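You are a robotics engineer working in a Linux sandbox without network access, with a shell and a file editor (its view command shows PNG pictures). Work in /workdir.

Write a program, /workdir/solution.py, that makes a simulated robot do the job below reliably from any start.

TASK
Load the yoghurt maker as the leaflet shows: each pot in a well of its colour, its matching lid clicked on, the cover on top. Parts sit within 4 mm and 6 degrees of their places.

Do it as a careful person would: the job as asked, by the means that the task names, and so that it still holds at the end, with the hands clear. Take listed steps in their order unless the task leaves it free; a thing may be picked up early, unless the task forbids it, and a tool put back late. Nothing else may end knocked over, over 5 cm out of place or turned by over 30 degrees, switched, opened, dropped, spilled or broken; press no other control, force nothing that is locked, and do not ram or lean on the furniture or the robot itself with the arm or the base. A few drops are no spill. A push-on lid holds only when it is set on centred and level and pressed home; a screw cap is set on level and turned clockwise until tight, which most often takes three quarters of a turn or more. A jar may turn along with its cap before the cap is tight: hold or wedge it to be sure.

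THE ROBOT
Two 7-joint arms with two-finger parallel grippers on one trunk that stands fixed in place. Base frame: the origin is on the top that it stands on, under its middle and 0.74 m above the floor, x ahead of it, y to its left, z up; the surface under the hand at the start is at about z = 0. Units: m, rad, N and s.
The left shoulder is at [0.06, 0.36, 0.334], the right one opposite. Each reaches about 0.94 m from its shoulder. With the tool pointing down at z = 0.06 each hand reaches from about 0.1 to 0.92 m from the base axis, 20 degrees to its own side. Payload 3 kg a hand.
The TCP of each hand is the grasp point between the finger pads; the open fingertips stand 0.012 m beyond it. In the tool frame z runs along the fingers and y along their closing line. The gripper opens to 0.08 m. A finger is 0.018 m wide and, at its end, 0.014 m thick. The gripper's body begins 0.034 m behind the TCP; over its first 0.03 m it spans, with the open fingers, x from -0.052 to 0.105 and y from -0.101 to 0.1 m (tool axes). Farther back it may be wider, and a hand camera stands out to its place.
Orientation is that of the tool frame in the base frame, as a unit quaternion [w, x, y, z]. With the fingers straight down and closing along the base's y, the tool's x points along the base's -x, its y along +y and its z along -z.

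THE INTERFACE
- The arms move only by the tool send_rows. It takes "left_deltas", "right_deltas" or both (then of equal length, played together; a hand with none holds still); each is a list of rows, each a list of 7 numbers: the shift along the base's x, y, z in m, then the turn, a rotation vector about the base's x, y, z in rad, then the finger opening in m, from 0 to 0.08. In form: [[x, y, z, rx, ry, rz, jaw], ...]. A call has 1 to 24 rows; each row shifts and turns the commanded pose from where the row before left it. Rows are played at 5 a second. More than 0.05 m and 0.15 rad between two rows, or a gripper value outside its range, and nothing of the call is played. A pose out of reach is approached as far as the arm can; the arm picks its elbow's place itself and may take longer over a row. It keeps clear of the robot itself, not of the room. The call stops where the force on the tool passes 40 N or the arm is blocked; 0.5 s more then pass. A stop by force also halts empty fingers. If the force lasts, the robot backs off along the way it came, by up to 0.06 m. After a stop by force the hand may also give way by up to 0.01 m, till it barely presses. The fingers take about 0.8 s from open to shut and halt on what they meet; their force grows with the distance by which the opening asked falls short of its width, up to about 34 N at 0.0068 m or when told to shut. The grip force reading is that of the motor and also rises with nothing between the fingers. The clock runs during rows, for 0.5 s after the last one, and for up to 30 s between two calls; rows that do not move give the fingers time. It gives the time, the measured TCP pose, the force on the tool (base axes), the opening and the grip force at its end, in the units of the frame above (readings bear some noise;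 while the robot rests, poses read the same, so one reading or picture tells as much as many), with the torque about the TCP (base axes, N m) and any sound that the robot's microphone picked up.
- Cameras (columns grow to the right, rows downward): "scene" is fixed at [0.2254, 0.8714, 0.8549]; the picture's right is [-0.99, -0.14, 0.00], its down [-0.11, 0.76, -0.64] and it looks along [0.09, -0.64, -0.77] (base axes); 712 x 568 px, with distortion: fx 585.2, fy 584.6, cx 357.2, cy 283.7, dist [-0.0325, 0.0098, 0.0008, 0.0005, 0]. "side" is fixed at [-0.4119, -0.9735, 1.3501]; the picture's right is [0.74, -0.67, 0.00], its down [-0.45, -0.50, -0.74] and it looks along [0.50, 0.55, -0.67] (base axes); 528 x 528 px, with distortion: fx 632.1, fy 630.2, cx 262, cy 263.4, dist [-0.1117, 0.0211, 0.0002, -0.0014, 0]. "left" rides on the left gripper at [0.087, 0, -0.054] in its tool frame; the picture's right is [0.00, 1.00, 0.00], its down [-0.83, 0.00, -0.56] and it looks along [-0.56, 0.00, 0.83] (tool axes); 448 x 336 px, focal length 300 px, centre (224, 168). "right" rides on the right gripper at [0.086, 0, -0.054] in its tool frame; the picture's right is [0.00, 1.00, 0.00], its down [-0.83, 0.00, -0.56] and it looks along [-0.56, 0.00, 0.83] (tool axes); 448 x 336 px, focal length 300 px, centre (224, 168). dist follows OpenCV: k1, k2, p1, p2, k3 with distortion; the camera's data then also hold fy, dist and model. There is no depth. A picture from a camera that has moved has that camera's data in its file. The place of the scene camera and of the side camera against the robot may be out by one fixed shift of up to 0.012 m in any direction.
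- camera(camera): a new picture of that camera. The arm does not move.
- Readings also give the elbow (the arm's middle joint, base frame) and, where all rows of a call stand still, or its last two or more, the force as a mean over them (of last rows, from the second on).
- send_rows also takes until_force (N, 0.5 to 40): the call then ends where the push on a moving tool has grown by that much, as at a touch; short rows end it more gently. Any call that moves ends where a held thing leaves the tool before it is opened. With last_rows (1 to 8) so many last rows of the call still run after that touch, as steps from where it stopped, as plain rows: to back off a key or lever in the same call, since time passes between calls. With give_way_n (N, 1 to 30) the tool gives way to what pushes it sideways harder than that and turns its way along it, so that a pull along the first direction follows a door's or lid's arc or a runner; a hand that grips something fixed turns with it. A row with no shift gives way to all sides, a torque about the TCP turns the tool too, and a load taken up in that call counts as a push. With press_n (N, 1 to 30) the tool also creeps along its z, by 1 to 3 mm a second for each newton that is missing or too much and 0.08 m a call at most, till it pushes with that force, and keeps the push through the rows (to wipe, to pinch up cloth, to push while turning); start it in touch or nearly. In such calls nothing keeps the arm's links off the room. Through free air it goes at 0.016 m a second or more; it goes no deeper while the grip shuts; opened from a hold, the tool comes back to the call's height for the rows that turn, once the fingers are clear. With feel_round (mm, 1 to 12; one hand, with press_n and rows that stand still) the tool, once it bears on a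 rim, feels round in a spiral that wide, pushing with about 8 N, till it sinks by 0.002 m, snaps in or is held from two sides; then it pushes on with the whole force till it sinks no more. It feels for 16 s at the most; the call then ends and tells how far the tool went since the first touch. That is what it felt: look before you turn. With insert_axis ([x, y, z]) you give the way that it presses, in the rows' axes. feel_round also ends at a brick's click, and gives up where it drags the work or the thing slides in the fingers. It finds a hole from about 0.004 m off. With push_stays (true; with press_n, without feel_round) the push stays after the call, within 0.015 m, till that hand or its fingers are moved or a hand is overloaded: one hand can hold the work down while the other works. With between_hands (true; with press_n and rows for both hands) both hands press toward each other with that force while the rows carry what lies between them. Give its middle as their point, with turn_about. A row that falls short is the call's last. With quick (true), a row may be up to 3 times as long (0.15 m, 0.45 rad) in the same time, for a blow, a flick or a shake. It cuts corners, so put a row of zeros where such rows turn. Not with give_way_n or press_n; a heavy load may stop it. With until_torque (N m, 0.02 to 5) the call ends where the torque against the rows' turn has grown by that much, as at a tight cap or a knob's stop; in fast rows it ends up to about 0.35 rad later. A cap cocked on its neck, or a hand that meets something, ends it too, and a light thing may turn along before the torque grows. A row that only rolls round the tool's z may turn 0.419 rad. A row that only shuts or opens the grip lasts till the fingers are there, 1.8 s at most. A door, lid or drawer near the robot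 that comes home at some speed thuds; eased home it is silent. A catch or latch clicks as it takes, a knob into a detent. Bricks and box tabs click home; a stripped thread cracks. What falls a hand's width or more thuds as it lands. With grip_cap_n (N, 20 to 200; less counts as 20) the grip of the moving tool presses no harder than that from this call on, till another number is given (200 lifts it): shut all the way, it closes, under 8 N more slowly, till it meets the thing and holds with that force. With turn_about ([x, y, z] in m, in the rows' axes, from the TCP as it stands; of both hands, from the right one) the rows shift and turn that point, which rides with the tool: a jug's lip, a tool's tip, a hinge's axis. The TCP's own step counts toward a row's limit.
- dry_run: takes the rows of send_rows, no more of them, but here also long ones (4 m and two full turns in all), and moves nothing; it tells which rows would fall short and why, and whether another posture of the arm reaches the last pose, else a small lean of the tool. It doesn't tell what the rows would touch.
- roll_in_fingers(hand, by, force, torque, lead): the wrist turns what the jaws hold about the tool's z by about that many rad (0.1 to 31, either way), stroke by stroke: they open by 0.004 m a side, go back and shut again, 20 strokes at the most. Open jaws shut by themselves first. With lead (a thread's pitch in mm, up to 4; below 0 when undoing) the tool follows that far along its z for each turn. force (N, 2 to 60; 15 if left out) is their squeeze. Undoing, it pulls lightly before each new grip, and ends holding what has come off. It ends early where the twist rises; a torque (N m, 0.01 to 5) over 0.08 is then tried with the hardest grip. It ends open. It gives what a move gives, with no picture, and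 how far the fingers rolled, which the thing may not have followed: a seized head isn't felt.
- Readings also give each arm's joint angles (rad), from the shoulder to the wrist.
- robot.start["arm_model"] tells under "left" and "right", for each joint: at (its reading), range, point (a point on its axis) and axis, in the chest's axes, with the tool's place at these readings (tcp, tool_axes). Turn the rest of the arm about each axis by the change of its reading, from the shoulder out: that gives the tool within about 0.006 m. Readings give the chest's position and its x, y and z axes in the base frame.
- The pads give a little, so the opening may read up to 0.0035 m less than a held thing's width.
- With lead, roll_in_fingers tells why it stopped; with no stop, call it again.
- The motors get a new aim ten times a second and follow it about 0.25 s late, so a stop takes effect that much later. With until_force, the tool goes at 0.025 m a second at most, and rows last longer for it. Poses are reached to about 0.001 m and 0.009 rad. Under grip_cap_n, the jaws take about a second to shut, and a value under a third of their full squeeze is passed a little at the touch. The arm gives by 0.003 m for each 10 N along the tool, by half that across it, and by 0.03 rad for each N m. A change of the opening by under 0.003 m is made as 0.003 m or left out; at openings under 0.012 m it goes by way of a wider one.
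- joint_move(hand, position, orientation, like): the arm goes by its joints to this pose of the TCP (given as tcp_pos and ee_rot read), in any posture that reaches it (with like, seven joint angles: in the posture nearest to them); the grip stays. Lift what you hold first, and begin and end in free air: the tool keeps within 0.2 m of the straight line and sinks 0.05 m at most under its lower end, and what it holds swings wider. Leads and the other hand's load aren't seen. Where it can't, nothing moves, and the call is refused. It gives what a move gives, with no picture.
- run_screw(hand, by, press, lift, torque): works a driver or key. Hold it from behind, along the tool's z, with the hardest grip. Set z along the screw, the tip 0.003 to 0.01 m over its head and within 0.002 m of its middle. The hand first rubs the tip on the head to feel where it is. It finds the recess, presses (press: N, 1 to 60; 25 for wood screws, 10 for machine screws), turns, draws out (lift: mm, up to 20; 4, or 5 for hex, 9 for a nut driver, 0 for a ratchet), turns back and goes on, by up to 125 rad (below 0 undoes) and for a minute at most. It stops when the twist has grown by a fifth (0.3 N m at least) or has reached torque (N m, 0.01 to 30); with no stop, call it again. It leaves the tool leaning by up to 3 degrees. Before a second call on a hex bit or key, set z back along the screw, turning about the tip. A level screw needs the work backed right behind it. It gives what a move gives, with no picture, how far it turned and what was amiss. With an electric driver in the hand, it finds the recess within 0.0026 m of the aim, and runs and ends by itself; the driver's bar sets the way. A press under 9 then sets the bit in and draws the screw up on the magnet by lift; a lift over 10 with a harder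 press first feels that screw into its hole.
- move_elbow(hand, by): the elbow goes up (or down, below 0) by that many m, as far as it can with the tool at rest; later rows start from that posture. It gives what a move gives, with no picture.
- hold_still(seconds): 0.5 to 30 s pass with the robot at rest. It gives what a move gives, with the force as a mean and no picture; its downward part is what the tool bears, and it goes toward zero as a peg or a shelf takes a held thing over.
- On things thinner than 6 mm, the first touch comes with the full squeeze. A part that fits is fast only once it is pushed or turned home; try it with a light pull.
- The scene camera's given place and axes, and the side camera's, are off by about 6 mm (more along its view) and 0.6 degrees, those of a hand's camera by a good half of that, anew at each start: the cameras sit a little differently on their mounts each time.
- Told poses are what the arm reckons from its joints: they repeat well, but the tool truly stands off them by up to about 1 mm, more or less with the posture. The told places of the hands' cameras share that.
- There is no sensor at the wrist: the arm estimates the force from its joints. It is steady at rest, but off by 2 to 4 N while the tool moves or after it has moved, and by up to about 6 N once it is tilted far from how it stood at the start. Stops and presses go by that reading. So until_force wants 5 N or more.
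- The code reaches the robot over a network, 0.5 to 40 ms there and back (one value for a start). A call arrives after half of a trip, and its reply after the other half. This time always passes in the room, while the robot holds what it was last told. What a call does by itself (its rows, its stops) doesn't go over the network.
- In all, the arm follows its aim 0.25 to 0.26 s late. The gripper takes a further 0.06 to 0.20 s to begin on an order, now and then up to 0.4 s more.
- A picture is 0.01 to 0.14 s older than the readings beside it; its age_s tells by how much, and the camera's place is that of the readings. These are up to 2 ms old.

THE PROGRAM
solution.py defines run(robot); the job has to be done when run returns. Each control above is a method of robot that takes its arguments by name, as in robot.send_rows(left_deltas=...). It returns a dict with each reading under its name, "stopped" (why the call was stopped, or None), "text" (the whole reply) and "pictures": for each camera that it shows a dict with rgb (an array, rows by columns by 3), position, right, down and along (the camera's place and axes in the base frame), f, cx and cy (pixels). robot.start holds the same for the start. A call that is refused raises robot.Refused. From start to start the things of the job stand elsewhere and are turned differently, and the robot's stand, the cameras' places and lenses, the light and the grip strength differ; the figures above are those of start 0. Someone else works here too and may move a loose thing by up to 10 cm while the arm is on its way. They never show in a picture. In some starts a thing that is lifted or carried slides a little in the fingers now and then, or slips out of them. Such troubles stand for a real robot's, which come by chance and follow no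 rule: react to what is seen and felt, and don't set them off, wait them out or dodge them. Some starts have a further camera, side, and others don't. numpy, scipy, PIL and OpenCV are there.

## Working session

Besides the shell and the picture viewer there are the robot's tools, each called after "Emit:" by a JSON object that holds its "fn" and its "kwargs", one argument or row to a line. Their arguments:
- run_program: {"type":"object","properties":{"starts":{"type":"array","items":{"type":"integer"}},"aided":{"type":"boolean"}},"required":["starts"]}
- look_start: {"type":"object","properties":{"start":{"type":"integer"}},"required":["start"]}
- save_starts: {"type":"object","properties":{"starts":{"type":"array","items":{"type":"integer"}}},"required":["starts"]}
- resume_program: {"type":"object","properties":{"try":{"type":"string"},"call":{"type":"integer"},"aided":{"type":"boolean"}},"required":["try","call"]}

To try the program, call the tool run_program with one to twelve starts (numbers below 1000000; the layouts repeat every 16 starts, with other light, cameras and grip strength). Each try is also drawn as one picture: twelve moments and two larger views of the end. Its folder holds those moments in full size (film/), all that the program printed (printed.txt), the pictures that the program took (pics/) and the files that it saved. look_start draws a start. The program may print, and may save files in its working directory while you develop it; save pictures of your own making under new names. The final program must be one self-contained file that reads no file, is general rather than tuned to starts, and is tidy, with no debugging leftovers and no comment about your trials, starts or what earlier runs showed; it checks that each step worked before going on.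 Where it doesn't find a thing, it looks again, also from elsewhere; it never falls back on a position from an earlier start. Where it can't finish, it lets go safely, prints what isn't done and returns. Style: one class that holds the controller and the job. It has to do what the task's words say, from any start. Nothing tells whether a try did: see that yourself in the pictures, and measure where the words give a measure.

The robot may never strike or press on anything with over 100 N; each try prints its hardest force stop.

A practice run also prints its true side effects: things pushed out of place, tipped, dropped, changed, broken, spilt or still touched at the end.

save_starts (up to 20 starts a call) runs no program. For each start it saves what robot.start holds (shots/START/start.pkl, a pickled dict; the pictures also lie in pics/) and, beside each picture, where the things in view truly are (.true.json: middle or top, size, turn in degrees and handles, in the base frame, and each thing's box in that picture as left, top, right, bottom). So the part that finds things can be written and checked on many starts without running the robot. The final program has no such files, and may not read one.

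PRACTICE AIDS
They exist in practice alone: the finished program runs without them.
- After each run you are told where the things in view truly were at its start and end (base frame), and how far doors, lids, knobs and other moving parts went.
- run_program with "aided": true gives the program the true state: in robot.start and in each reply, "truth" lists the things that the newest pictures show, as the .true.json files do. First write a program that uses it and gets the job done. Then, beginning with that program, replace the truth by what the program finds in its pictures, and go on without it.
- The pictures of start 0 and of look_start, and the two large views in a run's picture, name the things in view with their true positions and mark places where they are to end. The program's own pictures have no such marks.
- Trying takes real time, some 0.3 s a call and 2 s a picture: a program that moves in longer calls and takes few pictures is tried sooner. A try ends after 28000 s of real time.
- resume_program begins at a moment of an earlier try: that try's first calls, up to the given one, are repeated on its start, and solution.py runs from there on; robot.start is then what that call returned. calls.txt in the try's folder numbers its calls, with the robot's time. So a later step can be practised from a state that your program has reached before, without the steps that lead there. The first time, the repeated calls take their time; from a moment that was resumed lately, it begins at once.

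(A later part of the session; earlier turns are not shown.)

```bash
cd /workdir && cat src/a_head.py src/b_vision.py
```

```text
"""Load the yoghurt maker in the leaflet's order: pots, lids, cover.

Things are found with the hand cameras by fitting their known shapes to the pictures. Grasps and
paths are chosen on a sphere model of the robot. Each step is checked by sight, touch or sound.
"""
from copy import copy
from itertools import islice, product
from types import SimpleNamespace as Record

import cv2
import numpy as np
from scipy.spatial.transform import Rotation

# Raised where a step did not work out and has to be tried again.
Setback = RuntimeError

HANDS = ("left", "right")
COLOURS = ("red", "yellow", "blue")
AHEAD, LEFT, UP = np.eye(3)

# The leaflet's steps in their order, and how often each is attempted.
STEPS = [Record(kind=kind, colour=colour, well=2 * pair + side, name=f"{which} {colour} {kind}")
         for kind in ("pot", "lid") for pair, colour in enumerate(COLOURS)
         for side, which in enumerate(("first", "second"))] + [Record(kind="cover", colour=None, well=0, name="cover")]
ATTEMPTS = 10

# Sizes of the things (m). A thing's place is the middle of its underside. Posts are the arms' bases.
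RADIUS = {"pot": 0.026, "lid": 0.028, "post": 0.09}
HEIGHT = {"pot": 0.066, "lid": 0.012, "post": 0.4, "cover": 0.058, "maker": 0.044, "leaflet": 0.265}
HALF = {"cover": (0.123, 0.085), "maker": (0.130, 0.092), "leaflet": (0.210, 0.0965)}
DECK, RIM_WIDTH, WELL_RING = 0.036, 0.005, (0.0271, 0.0319)
WELLS = np.array([(x, y, DECK) for x in (-0.076, 0, 0.076) for y in (-0.038, 0.038)])
SEAT = {"pot": 0.014, "lid": 0.071, "cover": DECK}
COVER_BOX = (0.1218, 0.0838, 0.0555)
LEAFLET_FACE, LEAFLET_LEAN = (0.21, 0.151), 1.06

# Round shapes as (radius, height) pairs.
POT_PROFILE = ((0.023, 0.0), (0.0261, 0.0034), (0.0261, 0.0556), (0.0245, 0.0642), (0.023, 0.066))
POT_BAND = ((0.0263, 0.0278), (0.0263, 0.0531))
LID_PROFILE = ((0.0278, 0.0), (0.028, 0.0112))
KNOB_PROFILE = ((0.014, 0.0558), (0.014, 0.077), (0.012, 0.08))

# The tool's leans against a thing's axis (degrees). With the last two, an upturned lid can be turned over.
LEANS = (0, -10, 10, -20, 20, -26, -30, -33, 30, -40, 40, 46, -48, 50, 56, 63, -75, 75, -90, 90, -105, 105, 147, 150)
ENDWISE = (-90, 90)

# The grips, best first: the leans, how far the TCP stays back from the thing's axis, how high it is on that axis,
# and the finger openings to take, while holding and to let go. Endwise grips close along the axis.
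GRIPS = [Record(**dict(zip(("kind", "leans", "back", "height", "take", "hold", "leave"), row))) for row in (
    ("pot", LEANS, 0.010, 0.051, 0.072, 0.0495, 0.062),
    ("pot", LEANS, 0.010, 0.051, 0.060, 0.0495, 0.060),
    ("pot", ENDWISE, 0.010, 0.033, 0.080, 0.0645, 0.080),
    ("pot", LEANS, 0.020, 0.058, 0.059, 0.0495, 0.060),
    ("lid", LEANS, 0.006, 0.006, 0.074, 0.055, 0.066),
    ("lid", LEANS, 0.009, 0.006, 0.063, 0.055, 0.063),
    ("lid", ENDWISE, 0.024, 0.006, 0.026, 0.011, 0.080),
    ("lid", ENDWISE, 0.034, 0.006, 0.022, 0.011, 0.080),
    ("lid", ENDWISE, 0.038, 0.006, 0.022, 0.011, 0.080),
    ("cover", (0, -10, 10, -20, 20), 0.003, 0.073, 0.060, 0.028, 0.045))]

# How far the fingers are asked to close beyond their hold, and the force's cap. Thin pots crack in a full grip.
SQUEEZE = {"pot": (0.0055, 20), "lid": (0.011, 20), "cover": (0.028, 200)}

# The greatest lean with which a thing is put in its place, and with which it can be stood on the table.
PLACING_LEAN, STANDING_LEAN = 0.4, 1.15

# The inclines in which a thing may be set down, best first. A lid falls flat from the second.
PARKING_INCLINES = {"pot": (0, np.pi / 2), "lid": (0, 1.1), "cover": (0,)}

# Heights: of the hand over a grasp, of a load over its seat, and of a load over the table and other things.
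HOVER = {"pot": 0.065, "lid": 0.09, "cover": 0.09}
POISE = {"pot": 0.038, "lid": 0.025, "cover": 0.06}
CARRY_FLOOR, CARRY_GAP = 0.032, 0.012

# How far above its seat a load may bear: to count as seated, and for the cover to rest safely on the maker's rim.
SEATED, ON_THE_RIM = 0.004, 0.014

# How far a load may have slid along and about the tool's axes. Of the cover, only the knob is in sight.
IN_HAND_SLACK = {"pot": (0.004, 0.001, 0.004, 0.02, 0.06, 0), "lid": (0.004, 0.001, 0.004, 0.02, 0.06, 0),
                 "cover": (0.002, 0.001, 0.004, 0, 0, 0)}

# The robot: its pedestals, the mast between them as spheres (x, y, z, radius), and how far ahead it works.
PEDESTAL_RADIUS, PEDESTAL_TOP, BODY_GAP, FRONT_LIMIT = 0.100, 0.152, 0.007, 0.76
MAST = np.array([[0, 0, 0.02, 0.053], [0, 0, 0.04, 0.053], [-0.05, 0, 0.1, 0.035], [0, 0, 0.09, 0.033]]
                + [[0.016 - 0.24 * z, 0, z, 0.024] for z in np.arange(0.125, 0.9, 0.03)])

# In the tool frame: the hand camera, a fingertip's corner, and a finger's pad and link as (outward, along) corners.
CAMERA_PLACE, CAMERA_AXIS = np.array([0.087, 0, -0.054]), np.array([-0.56, 0, 0.83])
FINGERTIP = (0.009, 0, 0.012)
FINGER = (((0.0005, 0.013), (0.016, 0.013), (0.016, -0.012), (0.0005, -0.012)),
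          ((0.006, -0.004), (0.02, 0.003), (0.045, -0.036), (0.012, -0.036)))

# Where each hand looks in a survey of its half of the table: x, outward y, and the tool's tilt.
LOOKOUTS = ((0.26, 0.62, 0.6), (0.33, 0.32, 0.77), (0.52, 0.4, 0.17), (0.52, 0.08, 0.17), (0.22, 0.1, 0.45))

# What differs across an edge, as weights on red, green and blue; "any" takes every change of colour.
CHANNELS = {"red": (1, -0.7, -0.3), "yellow": (0.5, 0.5, -1), "blue": (-0.8, -0.2, 1),
            "bright": (0.33, 0.33, 0.33), "any": (0, 0, 0)}
EDGE_STRENGTH, SIGHT_RANGE = 0.35, 0.75


# ---------------------------------------------------------------- geometry

def dot(a, b):
    return (a * b).sum(-1)


def norm(v):
    return np.linalg.norm(v, axis=-1)


def unit(v):
    return v / np.maximum(norm(v), 1e-12)[..., None]


def level(v):
    return v * [1, 1, 0]


def bearing(v):
    return np.arctan2(v[1], v[0])


def turned(matrices, vectors):
    return np.einsum("...ij,...j->...i", matrices, vectors)


def wrap(angle, period=2 * np.pi):
    return (angle + period / 2) % period - period / 2


def ramp(value, low, high):
    return np.clip((value - low) / (high - low), 0, 1)


def shortfall(value, wanted):
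    return np.maximum(1 - value / wanted, 0) ** 2


def spin(axis, angle):
    """Rotation matrices about one axis, one for each angle."""
    angle = np.asarray(angle, float)[..., None, None]
    k = np.cross(np.eye(3), axis)
    return np.eye(3) + np.sin(angle) * k + (1 - np.cos(angle)) * (k @ k)


def rotation(vector):
    return Rotation.from_rotvec(vector).as_matrix()


def rotvec(matrix):
    return Rotation.from_matrix(matrix).as_rotvec()


def leaning(yaw, tilt):
    return spin(UP, yaw) @ spin(LEFT, tilt)


def tool_down(yaw, tilt=0.0):
    """Tool axes with a level closing line. A positive tilt raises the camera's side."""
    return leaning(yaw, tilt) @ np.diag([-1.0, 1.0, -1.0])


def grid(*axes):
    return [a.ravel() for a in np.meshgrid(*axes, indexing="ij")]


def sweep(step, stop=360):
    return np.radians(np.arange(0, stop, step))


def circle(count):
    angle = sweep(360 / count)
    return np.stack([np.cos(angle), np.sin(angle), np.zeros(count)], -1)


def rectangle(half_length, half_width, height=0.0, count=1):
    """Points round a level rectangle, so many on each side."""
    corners = np.array([[x * half_length, y * half_width, height] for x, y in ((1, 1), (-1, 1), (-1, -1), (1, -1))])
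    return np.linspace(corners, np.roll(corners, -1, 0), count, endpoint=False).reshape(-1, 3)


def least_gap(a, radii_a, b, radii_b, pairs=True):
    """Least gap between two sets of spheres, for each entry of a batch."""
    a, b = a.astype(np.float32), b.astype(np.float32)
    square = dot(a, a)[..., None] + dot(b, b)[..., None, :] - 2 * a @ np.swapaxes(b, -1, -2)
    reach = np.where(pairs, radii_a[:, None] + radii_b, -1).astype(np.float32)
    return (np.sqrt(np.maximum(square, 0)) - reach).min((-1, -2))


# ---------------------------------------------------------------- things

def make_thing(kind, place, colour=None, frame=np.eye(3)):
    """A thing with its pose; the frame's columns are its length, its width and its own upward axis."""
    return Record(kind=kind, colour=colour, place=np.array(place, float), frame=np.array(frame))


def placed(thing, points):
    return thing.place + np.asarray(points) @ thing.frame.T


def middle_of(thing):
    return placed(thing, HEIGHT[thing.kind] / 2 * UP)


def incline(thing):
    return np.arccos(np.clip(thing.frame[2, 2], -1, 1))


def rest_offset(kind, frame):
    """From the spot that a thing in this attitude rests on to its place."""
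    upright = abs(frame[2, 2])
    height = HEIGHT[kind] / 2 * upright + RADIUS.get(kind, 0) * np.sqrt(max(1 - upright ** 2, 0))
    return height * UP - HEIGHT[kind] / 2 * frame[:, 2]


def resting(thing, spot, frame):
    return make_thing(thing.kind, spot + rest_offset(thing.kind, frame), thing.colour, frame)


def settle(thing, leeway=1):
    """Makes a thing that nearly stands or lies on the table do so exactly; returns whether it does."""
    quarters = round(incline(thing) / (np.pi / 2))
    frame = leaning(bearing(thing.frame[:, 2 if quarters else 0]), quarters * np.pi / 2)
    exact = resting(thing, level(middle_of(thing)), frame)
    if max(abs(incline(exact) - incline(thing)) / 0.15, norm(middle_of(exact) - middle_of(thing)) / 0.005) > leeway:
        return False
    thing.place, thing.frame = exact.place, exact.frame
    return True


def turning(thing, goal, tool):
    """The tipping, as a rotation vector, and then the turns about the vertical that give a held thing the goal's
    attitude. What is upside down is tipped by way of the hand's side."""
    high_side = thing.frame[:, 2] if incline(thing) < 2.9 else -tool[:, 2]
    tipping = unit(np.cross(high_side, UP)) * (incline(thing) - incline(goal))
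    frame = rotation(tipping) @ thing.frame
    if thing.kind == "cover":
        return tipping, wrap(bearing(goal.frame[:, 0]) - bearing(frame[:, 0]) + sweep(180))
    if thing.kind == "pot" and incline(goal) > 1:
        return tipping, wrap(np.array([bearing(goal.frame[:, 2]) - bearing(frame[:, 2])]))
    return tipping, wrap(sweep(7.5))


def on_maker(maker, thing):
    """Turns a thing from the maker's frame into the base frame."""
    return make_thing(thing.kind, placed(maker, thing.place), thing.colour, maker.frame)


def on_leaflet(points):
    """Turns points of the leaflet's face, taken from its middle, into the leaflet's frame."""
    return (points + LEAFLET_FACE[1] * LEFT) @ spin(AHEAD, LEAFLET_LEAN).T + [0, -HALF["leaflet"][1], 0.003]


def distance_to(thing, points):
    """Distance of points from a thing's solid; zero inside it."""
    def prism(aside, top):
        return np.hypot(np.maximum(aside, 0), np.maximum(np.maximum(local[..., 2] - top, -local[..., 2]), 0))

    local = (points - thing.place) @ thing.frame
    if thing.kind in RADIUS:
        return prism(norm(local[..., :2]) - RADIUS[thing.kind], HEIGHT[thing.kind])
    beyond = abs(local[..., :2]) - HALF[thing.kind]
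    aside = norm(np.maximum(beyond, 0))
    box = prism(aside, HEIGHT[thing.kind])
    if thing.kind == "cover":
        return np.minimum(box, prism(norm(local[..., :2]) - KNOB_PROFILE[0][0], KNOB_PROFILE[-1][1]))
    if thing.kind == "maker":
        return np.minimum(prism(aside, DECK), np.hypot(box, np.maximum(-beyond.max(-1) - RIM_WIDTH, 0)))
    face = spin(AHEAD, LEAFLET_LEAN)[:, 2]
    return np.maximum(box, (local + HALF["leaflet"][1] * LEFT) @ face - 0.004)


def thing_spheres(thing):
    """Spheres (x, y, z, radius) that stand in for a carried thing."""
    if thing.kind == "cover":
        centres, radius = np.stack(grid(np.linspace(-0.11, 0.11, 9), [-0.072, 0, 0.072], [0.016, 0.042]), -1), 0.016
    else:
        radius = min(HEIGHT[thing.kind] / 2, 0.01)
        levels = np.unique([radius, HEIGHT[thing.kind] / 2, HEIGHT[thing.kind] - radius])
        centres = np.vstack([circle(10) * (RADIUS[thing.kind] - radius) + z * UP for z in levels])
    return np.column_stack([placed(thing, centres), np.full(len(centres), radius)])


def grip_point(thing, tools, grip):
    """Where the TCP goes to take a thing. On a lid, a leaning finger's lowest corner stays just off the table."""
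    local = thing.frame.T @ tools
    steep, back, height = -local[..., 2, 2:], grip.back, grip.height
    if thing.kind == "lid":
        height = height + np.sign(steep.round(2)) * (abs(local[..., 2:, :]) @ FINGERTIP - 0.003)
    if thing.kind == "pot":
        height = np.where(steep > np.cos(STANDING_LEAN), height, HEIGHT["pot"] / 2)
        back *= 1 if incline(thing) < 0.15 else 0.3
    return placed(thing, height * UP - back * level(local[..., 2]))


# ---------------------------------------------------------------- the robot's model

def hand_spheres(opening):
    """The gripper with its camera as spheres (x, y, z, radius) in the tool frame."""
    spheres = [(0, y, -0.058, 0.024) for y in np.linspace(-0.077, 0.077, 9)]
    spheres += [(0, y, -0.08, 0.031) for y in np.linspace(-0.072, 0.072, 5)]
    spheres += [(-0.034, 0, -0.058, 0.024), (0.052, 0, -0.08, 0.015), (0.077, 0, -0.073, 0.014)]
    spheres += [(0, 0, -0.16, 0.047), (0, 0, -0.12, 0.047), (0, -0.06, -0.12, 0.032), (0, 0.06, -0.12, 0.032)]
    for side in (-1, 1):
        for x in (-1, 1):
            spheres += [(x * 0.01, side * 0.089, -0.046, 0.012)]
            spheres += [(x * 0.004, side * (opening / 2 + 0.007), z, 0.0075) for z in (0.005, -0.004)]
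        spheres += [(0.101, side * 0.007, -0.069, 0.01), (0.091, side * 0.007, -0.057, 0.01)]
        spheres += [(0, side * (opening / 2 + out), z, 0.012) for out, z in ((0.012, -0.014), (0.016, -0.027))]
    return np.array(spheres)


def rest_posture(outward):
    """A raised posture of either arm, turned outward by this angle."""
    return np.array([-outward, -0.6, 0.0, 1.8, 0.0, 1.9, 0.0])


def arm_model(start, hand):
    """Joint axes and link spheres of one arm in the base frame, at its start posture."""
    told = start["arm_model"][hand]
    chest, origin = np.array(start["chest axes"]).T, np.array(start["chest position"])
    points, axes = np.array(told["point"]) @ chest.T + origin, unit(np.array(told["axis"]) @ chest.T)
    tcp, tool = chest @ told["tcp"] + origin, rotation(rotvec(chest @ np.array(told["tool_axes"]).T))
    shoulder, elbow, wrist = points[1], points[3], points[4]
    foot, side, z = level(shoulder), np.sign(axes[0, 2]), tool[:, 2]
    upper, fore = unit(points[2] - shoulder), axes[4] * np.sign(axes[4] @ (wrist - elbow))
    a2, a4, a6 = side * axes[1], side * axes[3], side * axes[5]
    knuckle = points[6] + z * (z @ (wrist - points[6]))
    links = [
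        [(foot + [-0.07, 0, 0.03], 0.075)],
        [(foot + 0.165 * UP, 0.064), (foot + 0.205 * UP, 0.064), (shoulder - 0.07 * UP - 0.03 * a2, 0.066),
         (shoulder - 0.07 * a2, 0.066)],
        [(shoulder + 0.07 * a2, 0.066), (shoulder, 0.06), (shoulder + 0.07 * upper + 0.03 * a2, 0.064),
< truncated lines 335-413 >
...0, image.shape[0] - 1).astype(np.intp), column]


def in_picture(view, points):
    return pick(view.free, project(view, points)) > 0


def aim(view):
    """Sets a view's pose from the told one and the camera's calibrated mount."""
    mount, picture = view.camera.mount, view.picture
    told = rotation(rotvec(np.array([picture["right"], picture["down"], picture["along"]])))
    view.eye, view.axes = picture["position"] + mount[:3] @ told, rotation(-mount[3:]) @ told


def make_view(picture, camera, place, tool, opening):
    """A hand camera's picture with its pose and the part of it that the fingers leave free."""
    view = Record(picture=picture, camera=camera, focal=picture["f"], maps=None,
                  centre=np.array([picture["cx"], picture["cy"]]) - 0.5,
                  rgb=cv2.GaussianBlur(picture["rgb"].astype(np.float32), (0, 0), 0.7))
    aim(view)
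    view.free = np.zeros(view.rgb.shape[:2], np.uint8)
    view.free[3:-3, 3:-3] = 1
    for side in (-1, 1):
        for part in FINGER:
            corners = np.array([(x, side * (opening / 2 + y), z) for x in (-0.011, 0.011) for y, z in part])
            hull = cv2.convexHull(project(view, place + corners @ tool.T).round().astype(np.int32))
            cv2.fillConvexPoly(view.free, hull, 0)
    return view


def balance(camera, views):
    """Learns what white and the table look like to a camera from its views of the table."""
    pixels = np.vstack([view.rgb[::2, ::2].reshape(-1, 3) for view in views])
    pixels = pixels[pixels.max(1) < 245]
    white = np.median(pixels[pixels.min(1) >= np.percentile(pixels.min(1), 95)], 0)
    spots = np.stack(grid(np.arange(0.15, 0.5, 0.005), np.arange(-0.5, 0.5, 0.005), [0]), 1)
    table = np.vstack([pick(view.rgb, project(view, spots[in_picture(view, spots)])) for view in views])
    camera.white = white / white.mean()
    camera.table = np.median(table, 0) / camera.white


def tints(rgb):
    """Red against green and blue against green, as logarithms."""
    logarithm = np.log(rgb + 3)
    return logarithm[..., 0] - logarithm[..., 1], logarithm[..., 2] - logarithm[..., 1]


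def class_maps(view):
    """How much each pixel looks like each colour, like a pale or a bright thing, or like the table."""
    rgb = cv2.GaussianBlur(view.rgb, (0, 0), 0.7) / view.camera.white
    (red, blue), (table_red, table_blue) = tints(rgb), tints(view.camera.table)
    light = cv2.blur(rgb.mean(2), (3, 3)) / view.camera.table.mean()
    maps = {"red": ramp(red, 0.25, 0.5) * ramp(blue, -0.45, -0.25), "yellow": ramp(-blue, 0.35, 0.6),
            "blue": ramp(blue - red, 0.2, 0.4),
            "no table": ramp(np.hypot(red - table_red, blue - table_blue), 0.04, 0.11)}
    maps["plain"] = 1 - np.max([maps[colour] for colour in COLOURS], 0)
    maps["pale"] = maps["plain"] * maps["no table"]
    maps["bright"] = maps["pale"] * ramp(light, 0.95, 1.3)
    maps["ground"] = 1 - maps["no table"] * ramp(light, 0.6, 0.9)
    maps["spot"] = maps["plain"] * ramp(light / cv2.blur(light, (61, 61)), 1.1, 1.35)
    maps["no spot"] = 1 - maps["spot"]
    for name in (*COLOURS, "no table"):
        maps["near " + name] = cv2.dilate(maps[name], np.ones((5, 5)))
    return maps


def hidden(view, points, things):
    """Which points lie behind one of these things."""
    steps = np.arange(0.008, 0.3, 0.008)[:, None]
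    rays, behind = points[:, None] + unit(view.eye - points)[:, None] * steps, np.zeros(len(points), bool)
    if len(points):
        middle, spread = rays.mean(0), norm(points - points.mean(0)).max() + 0.01
        for thing in things:
            if distance_to(thing, middle).min() < spread:
                behind |= distance_to(thing, rays).min(1) < (1e-6 if thing.kind == "maker" else 0.002)
    return behind


# ---------------------------------------------------------------- searching a picture

KNOB_MARKS = slice(2)


def marks_of(kind, colour):
    """Groups of points on and around a thing, with their normals and the class that they should show."""
    around = circle(12)
    disc = np.vstack([[0, 0, 0], around, 0.5 * around[::2]])
    if kind == "lid":
        return [(0.023 * disc + 0.009 * UP, None, colour), (0.038 * around + 0.006 * UP, None, "plain")]
    if kind == "pot":
        band = np.vstack([0.026 * around + z * UP for z in (0.033, 0.04, 0.048)])
        body = np.vstack([0.026 * around + z * UP for z in (0.008, 0.018, 0.06)] + [0.018 * disc + 0.066 * UP])
        normals = np.vstack([around, around, around, np.tile(UP, (len(disc), 1))])
        return [(band, normals[:len(band)], "near " + colour), (body, normals, "pale")]
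    if kind == "maker":
        return [((pair + 0.0295 * circle(8)).reshape(-1, 3), None, "near " + name)
                for pair, name in zip(WELLS.reshape(3, 2, 1, 3), COLOURS)]
    if kind == "cover":
        return [(0.009 * disc + 0.078 * UP, None, "spot"), (0.04 * around + 0.068 * UP, None, "no spot"),
                (rectangle(0.11, 0.072, 0.03, 5), None, "pale"), (rectangle(0.145, 0.107, 0.03, 5), None, "ground")]
    half, slope = LEAFLET_FACE
    foot = np.stack(grid(np.linspace(-0.95, 0.95, 12) * half, [-slope], [0]), 1)
    sides = np.stack(grid([-half, half], np.linspace(-0.95, -0.5, 4) * slope, [0]), 1)
    return [(on_leaflet(foot * [1, 0.9, 1]), None, "bright"), (on_leaflet(foot) - 0.012 * LEFT, None, "ground"),
            (on_leaflet(sides * [0.94, 1, 1]), None, "bright"), (on_leaflet(sides * [1.06, 1, 1]), None, "ground")]


def match(view, groups, places, frame):
    """How well the marks of a thing in this attitude fit a view, at each of these places."""
    if view.maps is None:
        view.maps = class_maps(view)
    pixels = project(view, places + frame @ groups[0][0].mean(0))
    scores = 1.0 * (pick(view.free, pixels) * pick(view.maps["near no table"], pixels) > 0.5)
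    for points, normals, name in groups:
        left = np.flatnonzero(scores > 0.3)
        pixels = project(view, places[left, None] + points @ frame.T)
        weights, needed = pick(view.free, pixels), 0.4 * len(points)
        if normals is not None:
            weights = weights * ramp(unit(view.eye - places[left]) @ frame @ normals.T, 0.1, 0.4)
            needed *= 0.4
        scores[left] *= dot(weights, pick(view.maps[name], pixels)) / np.maximum(weights.sum(1), needed)
    return scores * (scores > 0.3)


def search(views, kind, colour, spots, frames, marks=slice(None)):
    """Yields distinct poses, resting on these spots in these attitudes, in which a thing fits the views; best first."""
    groups, found, things = marks_of(kind, colour)[marks], [], []
    for frame in frames:
        places = spots + rest_offset(kind, frame)
        scores = sum(match(view, groups, places, frame) for view in views)
        found += [(scores[index], places[index], frame) for index in np.argsort(-scores)[:300] if scores[index]]
    for score, place, frame in sorted(found, key=lambda entry: -entry[0]):
        thing = make_thing(kind, place, colour, frame)
        thing.score = score
        if all(norm(middle_of(thing) - middle_of(other)) > 0.025 for other in things):
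            things.append(thing)
            yield thing


# ---------------------------------------------------------------- fitting a thing to edges

def lathed(profile):
    return np.vstack([radius * circle(48) + height * UP for radius, height in profile])


def silhouette(view, thing, corners, channel, count=120):
    """The outline of a convex part of a thing. The channel is higher inside it."""
    pixels = project(view, placed(thing, corners))
    hull = cv2.convexHull(pixels.astype(np.float32), clockwise=True, returnPoints=False)[:, 0]
    hull = np.append(hull, hull[0])
    along = np.append(0, np.cumsum(norm(np.diff(pixels[hull], axis=0))))
    index = np.interp(np.linspace(0, along[-1], count, endpoint=False), along, np.arange(len(hull)))
    tangents = np.diff(corners[hull], axis=0)[index.astype(int)]
    points = corners[hull[index.astype(int)]] + (index % 1)[:, None] * tangents
    return placed(thing, points), tangents @ thing.frame.T, channel


def ring(view, thing, radius, height, channel, sense=1, on_side=False, offset=0.0):
    """A circle on a thing's top or side, as far as it faces the camera. The channel is higher on its left."""
    outward = circle(96 if on_side else 48)
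    points = placed(thing, offset + radius * outward + height * UP)
    facing = dot((outward if on_side else UP) @ thing.frame.T, unit(view.eye - points)) > 0.12
    return points[facing], sense * np.cross(UP, outward)[facing] @ thing.frame.T, channel


def contours(view, thing):
    """The edges that a thing should show in a view, as points, tangents and what differs across them."""
    if thing.kind == "maker":
        return [ring(view, thing, radius, 0.0, COLOURS[well // 2], sense, offset=WELLS[well])
                for well in range(6) for radius, sense in zip(WELL_RING, (-1, 1))]
    if thing.kind == "pot":
        return [silhouette(view, thing, lathed(POT_PROFILE), "any"), ring(view, thing, *POT_PROFILE[-1], "any"),
                ring(view, thing, *POT_BAND[0], thing.colour, 1, on_side=True),
                ring(view, thing, *POT_BAND[1], thing.colour, -1, on_side=True)]
    if thing.kind == "lid":
        return [silhouette(view, thing, lathed(LID_PROFILE), thing.colour)]
    if thing.kind == "cover":
        box = np.vstack([rectangle(*COVER_BOX[:2]), rectangle(*COVER_BOX)])
        return [silhouette(view, thing, lathed(KNOB_PROFILE), "any", 60), silhouette(view, thing, box, "any")]
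    return [silhouette(view, thing, on_leaflet(rectangle(*LEAFLET_FACE)), "bright")]


def find_edges(view, thing, others, reach):
    """Looks this far across a thing's visible contours for the edges that belong to them."""
    parts = contours(view, thing)
    points, tangents = np.vstack([part[0] for part in parts]), np.vstack([part[1] for part in parts])
    channels = np.array([CHANNELS[part[2]] for part in parts for _ in part[0]]).reshape(-1, 3)
    seen = in_picture(view, points) & (norm(points - view.eye) < SIGHT_RANGE)
    seen[seen] = ~hidden(view, points[seen], others)
    points, channels, pixels = points[seen], channels[seen], project(view, points[seen])
    normals = unit(project(view, points + 1e-4 * unit(tangents[seen])) - pixels)[:, ::-1] * [-1, 1]
    if not seen.any():
        return Record(points=points, normals=normals, pixels=pixels, found=np.zeros(0, bool), sight=0.0)
    reach = max(reach * view.focal / norm(points - view.eye).mean(), 2.0)
    steps = np.arange(-reach - 0.75, reach + 0.8, 0.25)
    lines = (pixels[:, None] + steps[:, None] * normals[:, None]).astype(np.float32)
    profiles = cv2.remap(view.rgb, lines, None, cv2.INTER_CUBIC, borderMode=cv2.BORDER_REPLICATE) / view.camera.white
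    drops = profiles[:, :-6] - profiles[:, 6:]
    strength = np.where(channels.any(1)[:, None], dot(drops, channels[:, None]), norm(drops) / 2)
    strength /= np.sqrt(np.median(profiles.mean(2), 1) + 10)[:, None]
    peak = (strength[:, 1:-1] >= strength[:, :-2]) & (strength[:, 1:-1] > strength[:, 2:])
    strength, steps = strength[:, 1:-1] * peak, steps[4:-4]
    best = np.argmax(strength * np.exp(-(steps / reach) ** 2), 1)
    return Record(points=points, normals=normals, pixels=pixels + steps[best, None] * normals,
                  found=strength[np.arange(len(best)), best] > EDGE_STRENGTH, sight=seen.mean())


def refine(thing, views, slack, others=(), reach=0.008, mount_slack=np.zeros(6)):
    """Fits a thing's pose, and with mount_slack the camera's mount, to the edges in the views.

    The slack tells how far the thing may be off along and about each axis: six numbers, or six columns.
    Returns the share of its visible contours that the pictures bear out, and how much of it is visible.
    """
    basis = np.zeros((12, 12))
    basis[:6, :6], basis[6:, 6:] = np.diag(slack) if np.ndim(slack) == 1 else slack, np.diag(mount_slack)
    total = np.zeros(12)
    for span in np.geomspace(reach, 0.001, 6):
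        edges = [find_edges(view, thing, others, span) for view in views]
        if not any(edge.sight for edge in edges):
            return 0.0, 0.0
        pivot, slopes, misses, scales = middle_of(thing), [], [], []
        for view, edge in zip(views, edges):
            local = (edge.points - view.eye) @ view.axes.T
            zoom = view.focal / local[:, 2]
            slope = zoom[:, None] * np.column_stack([edge.normals, -dot(edge.normals, local[:, :2]) / local[:, 2]])
            across = slope @ view.axes
            slopes.append(np.hstack([across, np.cross(edge.points - pivot, across), -slope, np.cross(slope, local)]))
            misses.append(np.where(edge.found, dot(edge.normals, edge.pixels - project(view, edge.points)), 1e3))
            scales.append(np.maximum(0.3 * span * zoom, 0.6))
        slopes, misses, scales = np.vstack(slopes) @ basis, np.concatenate(misses), np.concatenate(scales)
        step = np.zeros(12)
        for widen in (3, 2, 1.4, 1, 1, 1):
            weights = 0.1 / (1 + ((misses - slopes @ step) / (widen * scales)) ** 2) ** 2 / scales ** 2
            step = np.linalg.solve(slopes.T * weights @ slopes + np.eye(12), slopes.T * weights @ misses - total)
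        total, change = total + step, basis @ step
        thing.place = pivot + change[:3] + rotation(change[3:6]) @ (thing.place - pivot)
        thing.frame = rotation(change[3:6]) @ thing.frame
        views[0].camera.mount += change[6:]
        for view in views:
            aim(view)
    return np.mean(abs(misses - slopes @ step) < 2 * scales), sum(edge.sight for edge in edges)


def orient(lid, views, others):
    """Turns a fitted lid over if the views show its hollow side, with the dark inner wall, in place of its top."""
    votes = 0
    for view in views:
        toward = (view.eye - middle_of(lid)) @ lid.frame
        side, far = np.sign(toward[2]), circle(36)[circle(36) @ unit(level(toward)) < -0.5]
        if norm(toward) < 0.45 and 0.45 < abs(unit(toward)[2]) < 0.95:
            wall, floor = placed(lid, 0.0255 * far + 0.006 * UP), placed(lid, 0.018 * far + (0.006 - 0.004 * side) * UP)
            seen = np.all([in_picture(view, points) & ~hidden(view, points, others) for points in (wall, floor)], 0)
            if seen.sum() > 3:
                wall, floor = (pick(view.rgb, project(view, points[seen])).sum(1) + 1 for points in (wall, floor))
                votes += side * (1 if np.median(wall / floor) < 0.73 else -0.6)
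    if votes > 0:
        lid.place, lid.frame = placed(lid, HEIGHT["lid"] * UP), lid.frame * [1, -1, -1]


def slack_of(thing):
    """How a thing may be off where it is believed to be: along the table, or every way if it is not on it."""
    if thing.kind in ("maker", "leaflet"):
        return [0.005, 0.005, 0.0007, 0, 0, 0.04]
    if settle(copy(thing)):
        return [0.005, 0.005, 0.0003, 0, 0, 0.1]
    return [0.004, 0.004, 0.004] + ([0.02, 0.02, 0.05] if thing.kind == "cover" else [0.15, 0.15, 0.15])
```

```bash
cd /workdir && sed -n 328,400p src/a_head.py; sed -n 1,20p src/b_vision.py
```

```text
    a2, a4, a6 = side * axes[1], side * axes[3], side * axes[5]
    knuckle = points[6] + z * (z @ (wrist - points[6]))
    links = [
        [(foot + [-0.07, 0, 0.03], 0.075)],
        [(foot + 0.165 * UP, 0.064), (foot + 0.205 * UP, 0.064), (shoulder - 0.07 * UP - 0.03 * a2, 0.066),
         (shoulder - 0.07 * a2, 0.066)],
        [(shoulder + 0.07 * a2, 0.066), (shoulder, 0.06), (shoulder + 0.07 * upper + 0.03 * a2, 0.064),
         (shoulder + 0.13 * upper, 0.058), (shoulder + 0.18 * upper, 0.058)],
        [(shoulder + 0.23 * upper, 0.058), ((shoulder + 0.23 * upper + elbow + 0.06 * a4) / 2, 0.058),
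         (elbow + 0.06 * a4, 0.057)],
        [(elbow - 0.06 * a4, 0.057), (elbow, 0.055), (wrist - 0.33 * fore - 0.02 * a4, 0.058),
         (wrist - 0.28 * fore, 0.058)],
        [(wrist - 0.23 * fore, 0.058), (wrist - 0.175 * fore + 0.04 * a6, 0.045),
         (wrist - 0.12 * fore + 0.075 * a6, 0.036), (wrist - 0.06 * fore + 0.08 * a6, 0.036)],
        [(wrist + 0.075 * a6, 0.062), (wrist - 0.018 * a6, 0.058), ((wrist + knuckle) / 2, 0.05),
         (knuckle, 0.052), (knuckle - 0.035 * z, 0.05)],
    ]
    return Record(points=points, axes=axes, at=np.array(told["at"]), limits=np.array(told["range"]),
                  tcp=tcp, tool=tool, foot=foot, side=side,
                  link=np.array([k for k, link in enumerate(links) for _ in link]),
                  centres=np.array([centre for link in links for centre, _ in link]),
                  radii=np.array([radius for link in links for _, radius in link]))


def forward(arm, postures):
    """Link spheres' centres, TCP and tool axes for each posture."""
    postures = np.atleast_2d(postures)
    turns, shifts = [np.tile(np.eye(3), (len(postures), 1, 1))], [np.zeros((len(postures), 3))]
    for point, axis, change in zip(arm.points, arm.axes, (postures - arm.at).T):
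        step = spin(axis, change)
        shifts.append(shifts[-1] + turned(turns[-1], point - step @ point))
        turns.append(turns[-1] @ step)
    centres = np.stack([turns[k] @ centre + shifts[k] for k, centre in zip(arm.link, arm.centres)], 1)
    return centres, turns[-1] @ arm.tcp + shifts[-1], turns[-1] @ arm.tool


def angle_about(axis, source, target):
    return np.arctan2(dot(np.cross(source, target), axis), dot(source, target) - dot(source, axis) * dot(target, axis))


def two_turns(outer, inner, source, target, branch):
    """Angles about two square axes that carry source onto target, and whether they exist."""
    a, b = dot(target, outer), dot(source, inner)
    rest = dot(source, source) - a * a - b * b
    between = (a[:, None] * outer + b[:, None] * inner
               + (branch * np.sqrt(np.maximum(rest, 0)))[:, None] * np.cross(outer, inner))
    return angle_about(outer, between, target), angle_about(inner, source, between), rest > 0


def joint_room(arm, postures):
    return np.minimum(postures - arm.limits[:, 0], arm.limits[:, 1] - postures).min(-1)


def inverse(arm, places, tools, samples=40):
    """All postures for the given poses, with the last joint sampled. Returns pose indices and postures."""
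    shoulder, elbow, wrist, flange = arm.points[[1, 3, 4, 6]]
    axes = arm.axes
    index, last, wrist_branch, shoulder_branch = grid(
        np.arange(len(places)), np.linspace(*(arm.limits[6] + [0.1, -0.1]), samples), [-1, 1], [-1, 1])
    whole, undo_last = tools[index] @ arm.tool.T, spin(axes[6], arm.at[6] - last)
    seen = turned(np.swapaxes(whole, 1, 2), shoulder - places[index]) + arm.tcp - flange
    seen = turned(np.swapaxes(undo_last, 1, 2), seen) + flange - wrist
    upper, fore = shoulder - elbow, wrist - elbow
    cosine = (upper @ upper + fore @ fore - dot(seen, seen)) / (2 * norm(upper) * norm(fore))
    d4 = np.arccos(unit(upper) @ unit(fore)) - np.arccos(np.clip(cosine, -1, 1))
    d5, d6, solved = two_turns(axes[4], axes[5], seen, spin(axes[3], -d4) @ upper - fore, wrist_branch)
    rest = whole @ undo_last @ spin(axes[5], -d6) @ spin(axes[4], -d5) @ spin(axes[3], -d4)
    d1, d2, _ = two_turns(axes[0], axes[1], np.tile(axes[2], (len(index), 1)), rest @ axes[2], shoulder_branch)
    d3 = angle_about(axes[2], axes[1], spin(axes[1], -d2) @ spin(axes[0], -d1) @ rest @ axes[1])
    middle = arm.limits.mean(1)
    postures = middle + wrap(arm.at + np.stack([d1, d2, d3, d4, d5, d6, last - arm.at[6]], 1) - middle)
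    valid = solved & (abs(cosine) < 1) & (joint_room(arm, postures) > 0.06)
    return index[valid], postures[valid]


# ---------------------------------------------------------------- pictures

def project(view, points):
    local = (points - view.eye) @ view.axes.T
    return view.centre + view.focal * local[..., :2] / np.maximum(local[..., 2:], 1e-3)


def pick(image, pixels):
    """The nearest pixels' values; what lies outside the picture takes the border's."""
    column = np.clip(pixels[..., 0] + 0.5, 0, image.shape[1] - 1).astype(np.intp)
    return image[np.clip(pixels[..., 1] + 0.5, 0, image.shape[0] - 1).astype(np.intp), column]


def in_picture(view, points):
    return pick(view.free, project(view, points)) > 0


def aim(view):
```

```bash
cd /workdir && sed -n 1,240p src/c_motion.py
```

```text
class YoghurtJob:
    """The controller and the job."""

    def __init__(self, robot):
        self.robot = robot
        self.now = dict(robot.start)
        self.heard = ""
        self.random = np.random.default_rng(0)
        self.arms = {hand: arm_model(robot.start, hand) for hand in HANDS}
        self.cameras = {hand: Record(mount=np.zeros(6), white=None, table=None, calibrated=False) for hand in HANDS}
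        self.jaw = {hand: 0.08 for hand in HANDS}
        self.load = {hand: None for hand in HANDS}
        fixed_cameras = [[*picture["position"], 0.05] for name, picture in robot.start["pictures"].items()
                         if name not in HANDS]
        columns = [np.column_stack([arm.centres[:3], arm.radii[:3]]) for arm in self.arms.values()]
        self.fixtures = np.vstack([MAST, *fixed_cameras, *columns])
        self.surveyed = False
        self.maker = self.leaflet = None
        self.loose = []         # pots, lids and the cover while they are not in their places
        self.fitted = {}        # what is in its place, by kind and well, in the maker's frame
        self.tried = []         # the grasps tried in the present step
        self.alarms = 0         # how often a look before a grasp has missed something in the present step
        self.focus = None       # where a hand last worked

    # ------------------------------------------------------------ readings and plain moves

    def call(self, control, **arguments):
        reply = getattr(self.robot, control)(**arguments)
        self.now.update(reply)
        self.heard += str(reply.get("heard") or "")
        return reply

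    def pose(self, hand):
        w, x, y, z = self.now[hand + "_ee_rot"]
        return np.array(self.now[hand + "_tcp_pos"]), Rotation.from_quat([x, y, z, w]).as_matrix()

    def posture(self, hand):
        return np.array(self.now[hand + "_joint angles"])

    def rows_through(self, hand, poses, step, turn_step=0.13):
        rows = []
        place, tool = self.pose(hand)
        for next_place, next_tool in poses:
            shift, turn = next_place - place, rotvec(next_tool @ tool.T)
            count = max(1, int(np.ceil(max(norm(shift) / step, norm(turn) / turn_step))))
            rows += [[*map(float, shift / count), *map(float, turn / count), self.jaw[hand]]] * count
            place, tool = next_place, next_tool
        return rows

    def play(self, hand, rows, **options):
        """Plays rows; returns why they were stopped, or None."""
        for first in range(0, len(rows), 24):
            stopped = self.call("send_rows", **{hand + "_deltas": rows[first:first + 24]}, **options)["stopped"]
            if stopped:
                return stopped
        return None

    def still(self, hand, count):
        return [[0.0] * 6 + [self.jaw[hand]]] * count

    def in_reach(self, hand, poses):
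        rows = self.rows_through(hand, poses, np.inf, np.inf)
        return "fall short" not in self.robot.dry_run(**{hand + "_deltas": rows})["text"]

    def glide(self, hand, poses, step=0.04, within=0.004):
        """Straight moves through free air, ending at rest on the last pose."""
        for _ in range(3):
            if self.play(hand, self.rows_through(hand, poses, step) + self.still(hand, 2)):
                raise Setback("a move was stopped")
            poses = poses[-1:]
            if norm(self.pose(hand)[0] - poses[0][0]) < within:
                return
        if norm(self.pose(hand)[0] - poses[0][0]) > 0.005:
            raise Setback("a move fell short")

    def lower(self, hand, place, tool, step=0.005, force=8):
        """A straight move that ends at a touch; returns whether it did."""
        return bool(self.play(hand, self.rows_through(hand, [(place, tool)], step), until_force=force))

    def rise(self, hand, height):
        """Goes straight up to this height of the TCP. Where the arm can't, it leans the tool a little first."""
        axes = spin(UP, np.radians([0, 180, 45, 225, 135, 315, 90, 270])) @ unit(level(self.pose(hand)[1][:, 1]))
        for lean in np.vstack([np.zeros((2, 3)), 0.1 * axes, 0.2 * axes]):
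            place, tool = self.pose(hand)
            if place[2] > height - (0.01 if lean.any() else 0.003):
                return
            poses = [(spot, rotation(lean) @ tool) for spot in (place, level(place) + height * UP)]
            if not lean.any() or self.in_reach(hand, poses):
                self.play(hand, self.rows_through(hand, poses[not lean.any():], 0.03) + self.still(hand, 1))

    def set_jaw(self, hand, opening, force=200):
        self.jaw[hand] = float(opening)
        self.play(hand, self.still(hand, 1), grip_cap_n=force)

    # ------------------------------------------------------------ clearance

    def obstacles(self, skip=None):
        """The known things that are not in a hand, without the one in the place of skip."""
        contents = [on_maker(self.maker, thing) for thing in self.fitted.values() if self.maker]
        return [thing for thing in [self.maker, self.leaflet, *self.loose, *contents]
                if thing and not (skip and thing.kind == skip.kind and norm(thing.place - skip.place) < 0.01)]

    def room_gap(self, centres, radii, skip=None, table=True):
        """Least gap between spheres and the room, for each entry of a batch."""
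        gap = FRONT_LIMIT - centres[..., 0]
        if not self.surveyed:
            gap = np.minimum(gap, centres[..., 2] - HEIGHT["leaflet"])
        if table:
            gap = np.minimum(gap, centres[..., 2])
        for thing in self.obstacles(skip):
            gap = np.minimum(gap, distance_to(thing, centres))
        return (gap - radii).min(-1)

    def stand_gap(self, centres, radii):
        """Least gap between spheres and the robot's fixed parts, for each entry of a batch."""
        aside = np.minimum(*[norm((centres - arm.foot)[..., :2]) for arm in self.arms.values()]) - PEDESTAL_RADIUS
        pedestals = np.hypot(np.maximum(aside, 0), np.maximum(centres[..., 2] - PEDESTAL_TOP, 0)) - radii
        return np.minimum(pedestals.min(-1), least_gap(centres, radii, self.fixtures[:, :3], self.fixtures[:, 3]))

    def tool_spheres(self, hand, opening=None):
        spheres = hand_spheres(self.now[hand + "_gripper_width"] if opening is None else opening)
        load = self.load[hand]
        return spheres if load is None else np.vstack([spheres, load.spheres])

    def tool_gaps(self, places, tools, spheres, skip=None):
        """Gaps of a gripper at these poses to the room and to the robot's fixed parts."""
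        centres = places[:, None] + spheres[:, :3] @ np.swapaxes(tools, 1, 2)
        fingertips = np.where(spheres[:, 2] > -0.02, 0.02, 0)
        heights = centres[..., 2] - spheres[:, 3]
        above_table = np.where(heights > -0.001, heights + fingertips, heights).min(1)
        room = np.minimum(self.room_gap(centres, spheres[:, 3], skip, table=False), above_table)
        return room, self.stand_gap(centres, spheres[:, 3])

    def arm_spheres(self, hand, postures, spheres):
        arm = self.arms[hand]
        centres, places, tools = forward(arm, postures)
        centres = np.concatenate([centres, places[:, None] + spheres[:, :3] @ np.swapaxes(tools, 1, 2)], 1)
        return centres, np.append(arm.radii, spheres[:, 3]), np.append(arm.link, 7 + (spheres[:, 2] > -0.1))

    def arm_gaps(self, hand, postures, spheres, skip=None, other_posture=None):
        """Gaps of a whole arm in these postures to the room and to the robot."""
        other = HANDS[1 - HANDS.index(hand)]
        centres, radii, link = self.arm_spheres(hand, postures, spheres)
        moving, outer, inner = link > 2, link > 4, link < 6
        links = moving & (link < 8)
        room = np.minimum(self.room_gap(centres[:, link == 8], radii[link == 8], skip, table=False),
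                          self.room_gap(centres[:, links], radii[links] + 0.01))
        own = least_gap(centres[:, outer], radii[outer], centres[:, inner], radii[inner],
                        link[outer, None] - link[inner] >= 3)
        posture = self.posture(other) if other_posture is None else other_posture
        others, other_radii, _ = self.arm_spheres(other, posture, self.tool_spheres(other))
        near = least_gap(centres[:, moving], radii[moving], others[0], other_radii)
        return room, np.min([own, near, self.stand_gap(centres[:, moving], radii[moving])], 0)

    # ------------------------------------------------------------ moves by the joints

    def joint_routes(self, hand, goal):
        """Yields lists of postures that lead clear of everything to the goal."""
        arm, start, spheres = self.arms[hand], self.posture(hand), self.tool_spheres(hand)
        ample = np.array([0.035, 0.025, 0.16])

        def margins(postures):
            room, body = self.arm_gaps(hand, postures, spheres)
            return np.stack([room, body, forward(arm, postures)[1][:, 2]], 1)

        ends = margins(np.array([start, goal]))

        def is_clear(route):
            for first, second in zip(route, route[1:]):
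                postures = np.linspace(first, second, int(abs(second - first).max() / 0.05) + 2)
                away = abs(postures[:, None] - np.array([start, goal])).max(2)
                wanted = np.minimum(ample, (ends - 0.004 + 0.03 * away[..., None]).min(1))
                if (margins(postures[::4]) < wanted[::4]).any() or (margins(postures) < wanted).any():
                    return False
            return True

        if is_clear([start, goal]):
            yield [goal]
        rest = rest_posture(0.0)
        for attempt in range(400):
            spread = 0.15 + attempt / 500
            vias = []
            for share in [0.5] if attempt % 2 == 0 else [0.1, 0.9]:
                via = start + share * (goal - start)
                via += self.random.uniform(0, spread) * (rest - via) * [0, 1, 1, 1, 1, 1, 0]
                via += self.random.normal(0, 0.6 * spread, 7)
                vias.append(np.clip(via, arm.limits[:, 0] + 0.15, arm.limits[:, 1] - 0.15))
            if (margins(np.array(vias)) > ample).all() and is_clear([start, *vias, goal]):
                yield [*vias, goal]

    def joint_step(self, hand, posture):
        """One joint move; returns whether the robot took it."""
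        _, places, tools = forward(self.arms[hand], posture)
        x, y, z, w = Rotation.from_matrix(tools[0]).as_quat().tolist()
        try:
            reply = self.call("joint_move", hand=hand, position=places[0].tolist(), orientation=[w, x, y, z],
                              like=posture.tolist())
        except self.robot.Refused:
            return False
        if reply["stopped"]:
            raise Setback("a joint move was stopped")
        return True

    def swing(self, hand, goal):
        """Goes to a posture in short joint moves along a clear route; returns whether there was one."""
        if abs(goal - self.posture(hand)).max() < 0.02:
            return True
        for attempt in range(4):
            routes = list(islice(self.joint_routes(hand, goal), 2 if attempt else 1))
            if not routes and (attempt or self.pose(hand)[0][2] > 0.15):
                break
            if not routes:
                self.rise(hand, 0.2)
                continue
            corners = [self.posture(hand)] + routes[-1]
            steps = [posture for first, second in zip(corners, corners[1:])
                     for posture in np.linspace(first, second, int(abs(second - first).max() / 0.9) + 2)[1:]]
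            if all(self.joint_step(hand, posture) for posture in steps):
                return True
        return False

    def pose_costs(self, places, tools, spheres, skip=None):
        """How awkward these poses are for the gripper alone; infinite where it does not fit."""
        room, body = self.tool_gaps(places, tools, spheres, skip)
        cost = 3 * np.arccos(np.clip(-tools[:, 2, 2], -1, 1)) + 5 * shortfall(room, 0.02) + 5 * shortfall(body, 0.03)
        return np.where((room > 0.002) & (body > BODY_GAP), cost, np.inf)

    def rate_postures(self, hand, places, tools, spheres, skip=None, costs=None):
        """Workable postures for these poses, best first, as (pose index, posture, cost)."""
        arm = self.arms[hand]
        if costs is None:
            costs = self.pose_costs(places, tools, spheres, skip)
        order = np.argsort(costs)[:np.isfinite(costs).sum()]
        rated = []
        for first in range(0, len(order), 100):
            batch = order[first:first + 100]
            if len(rated) > 200 and costs[batch[0]] > rated[0][2]:
                break
```

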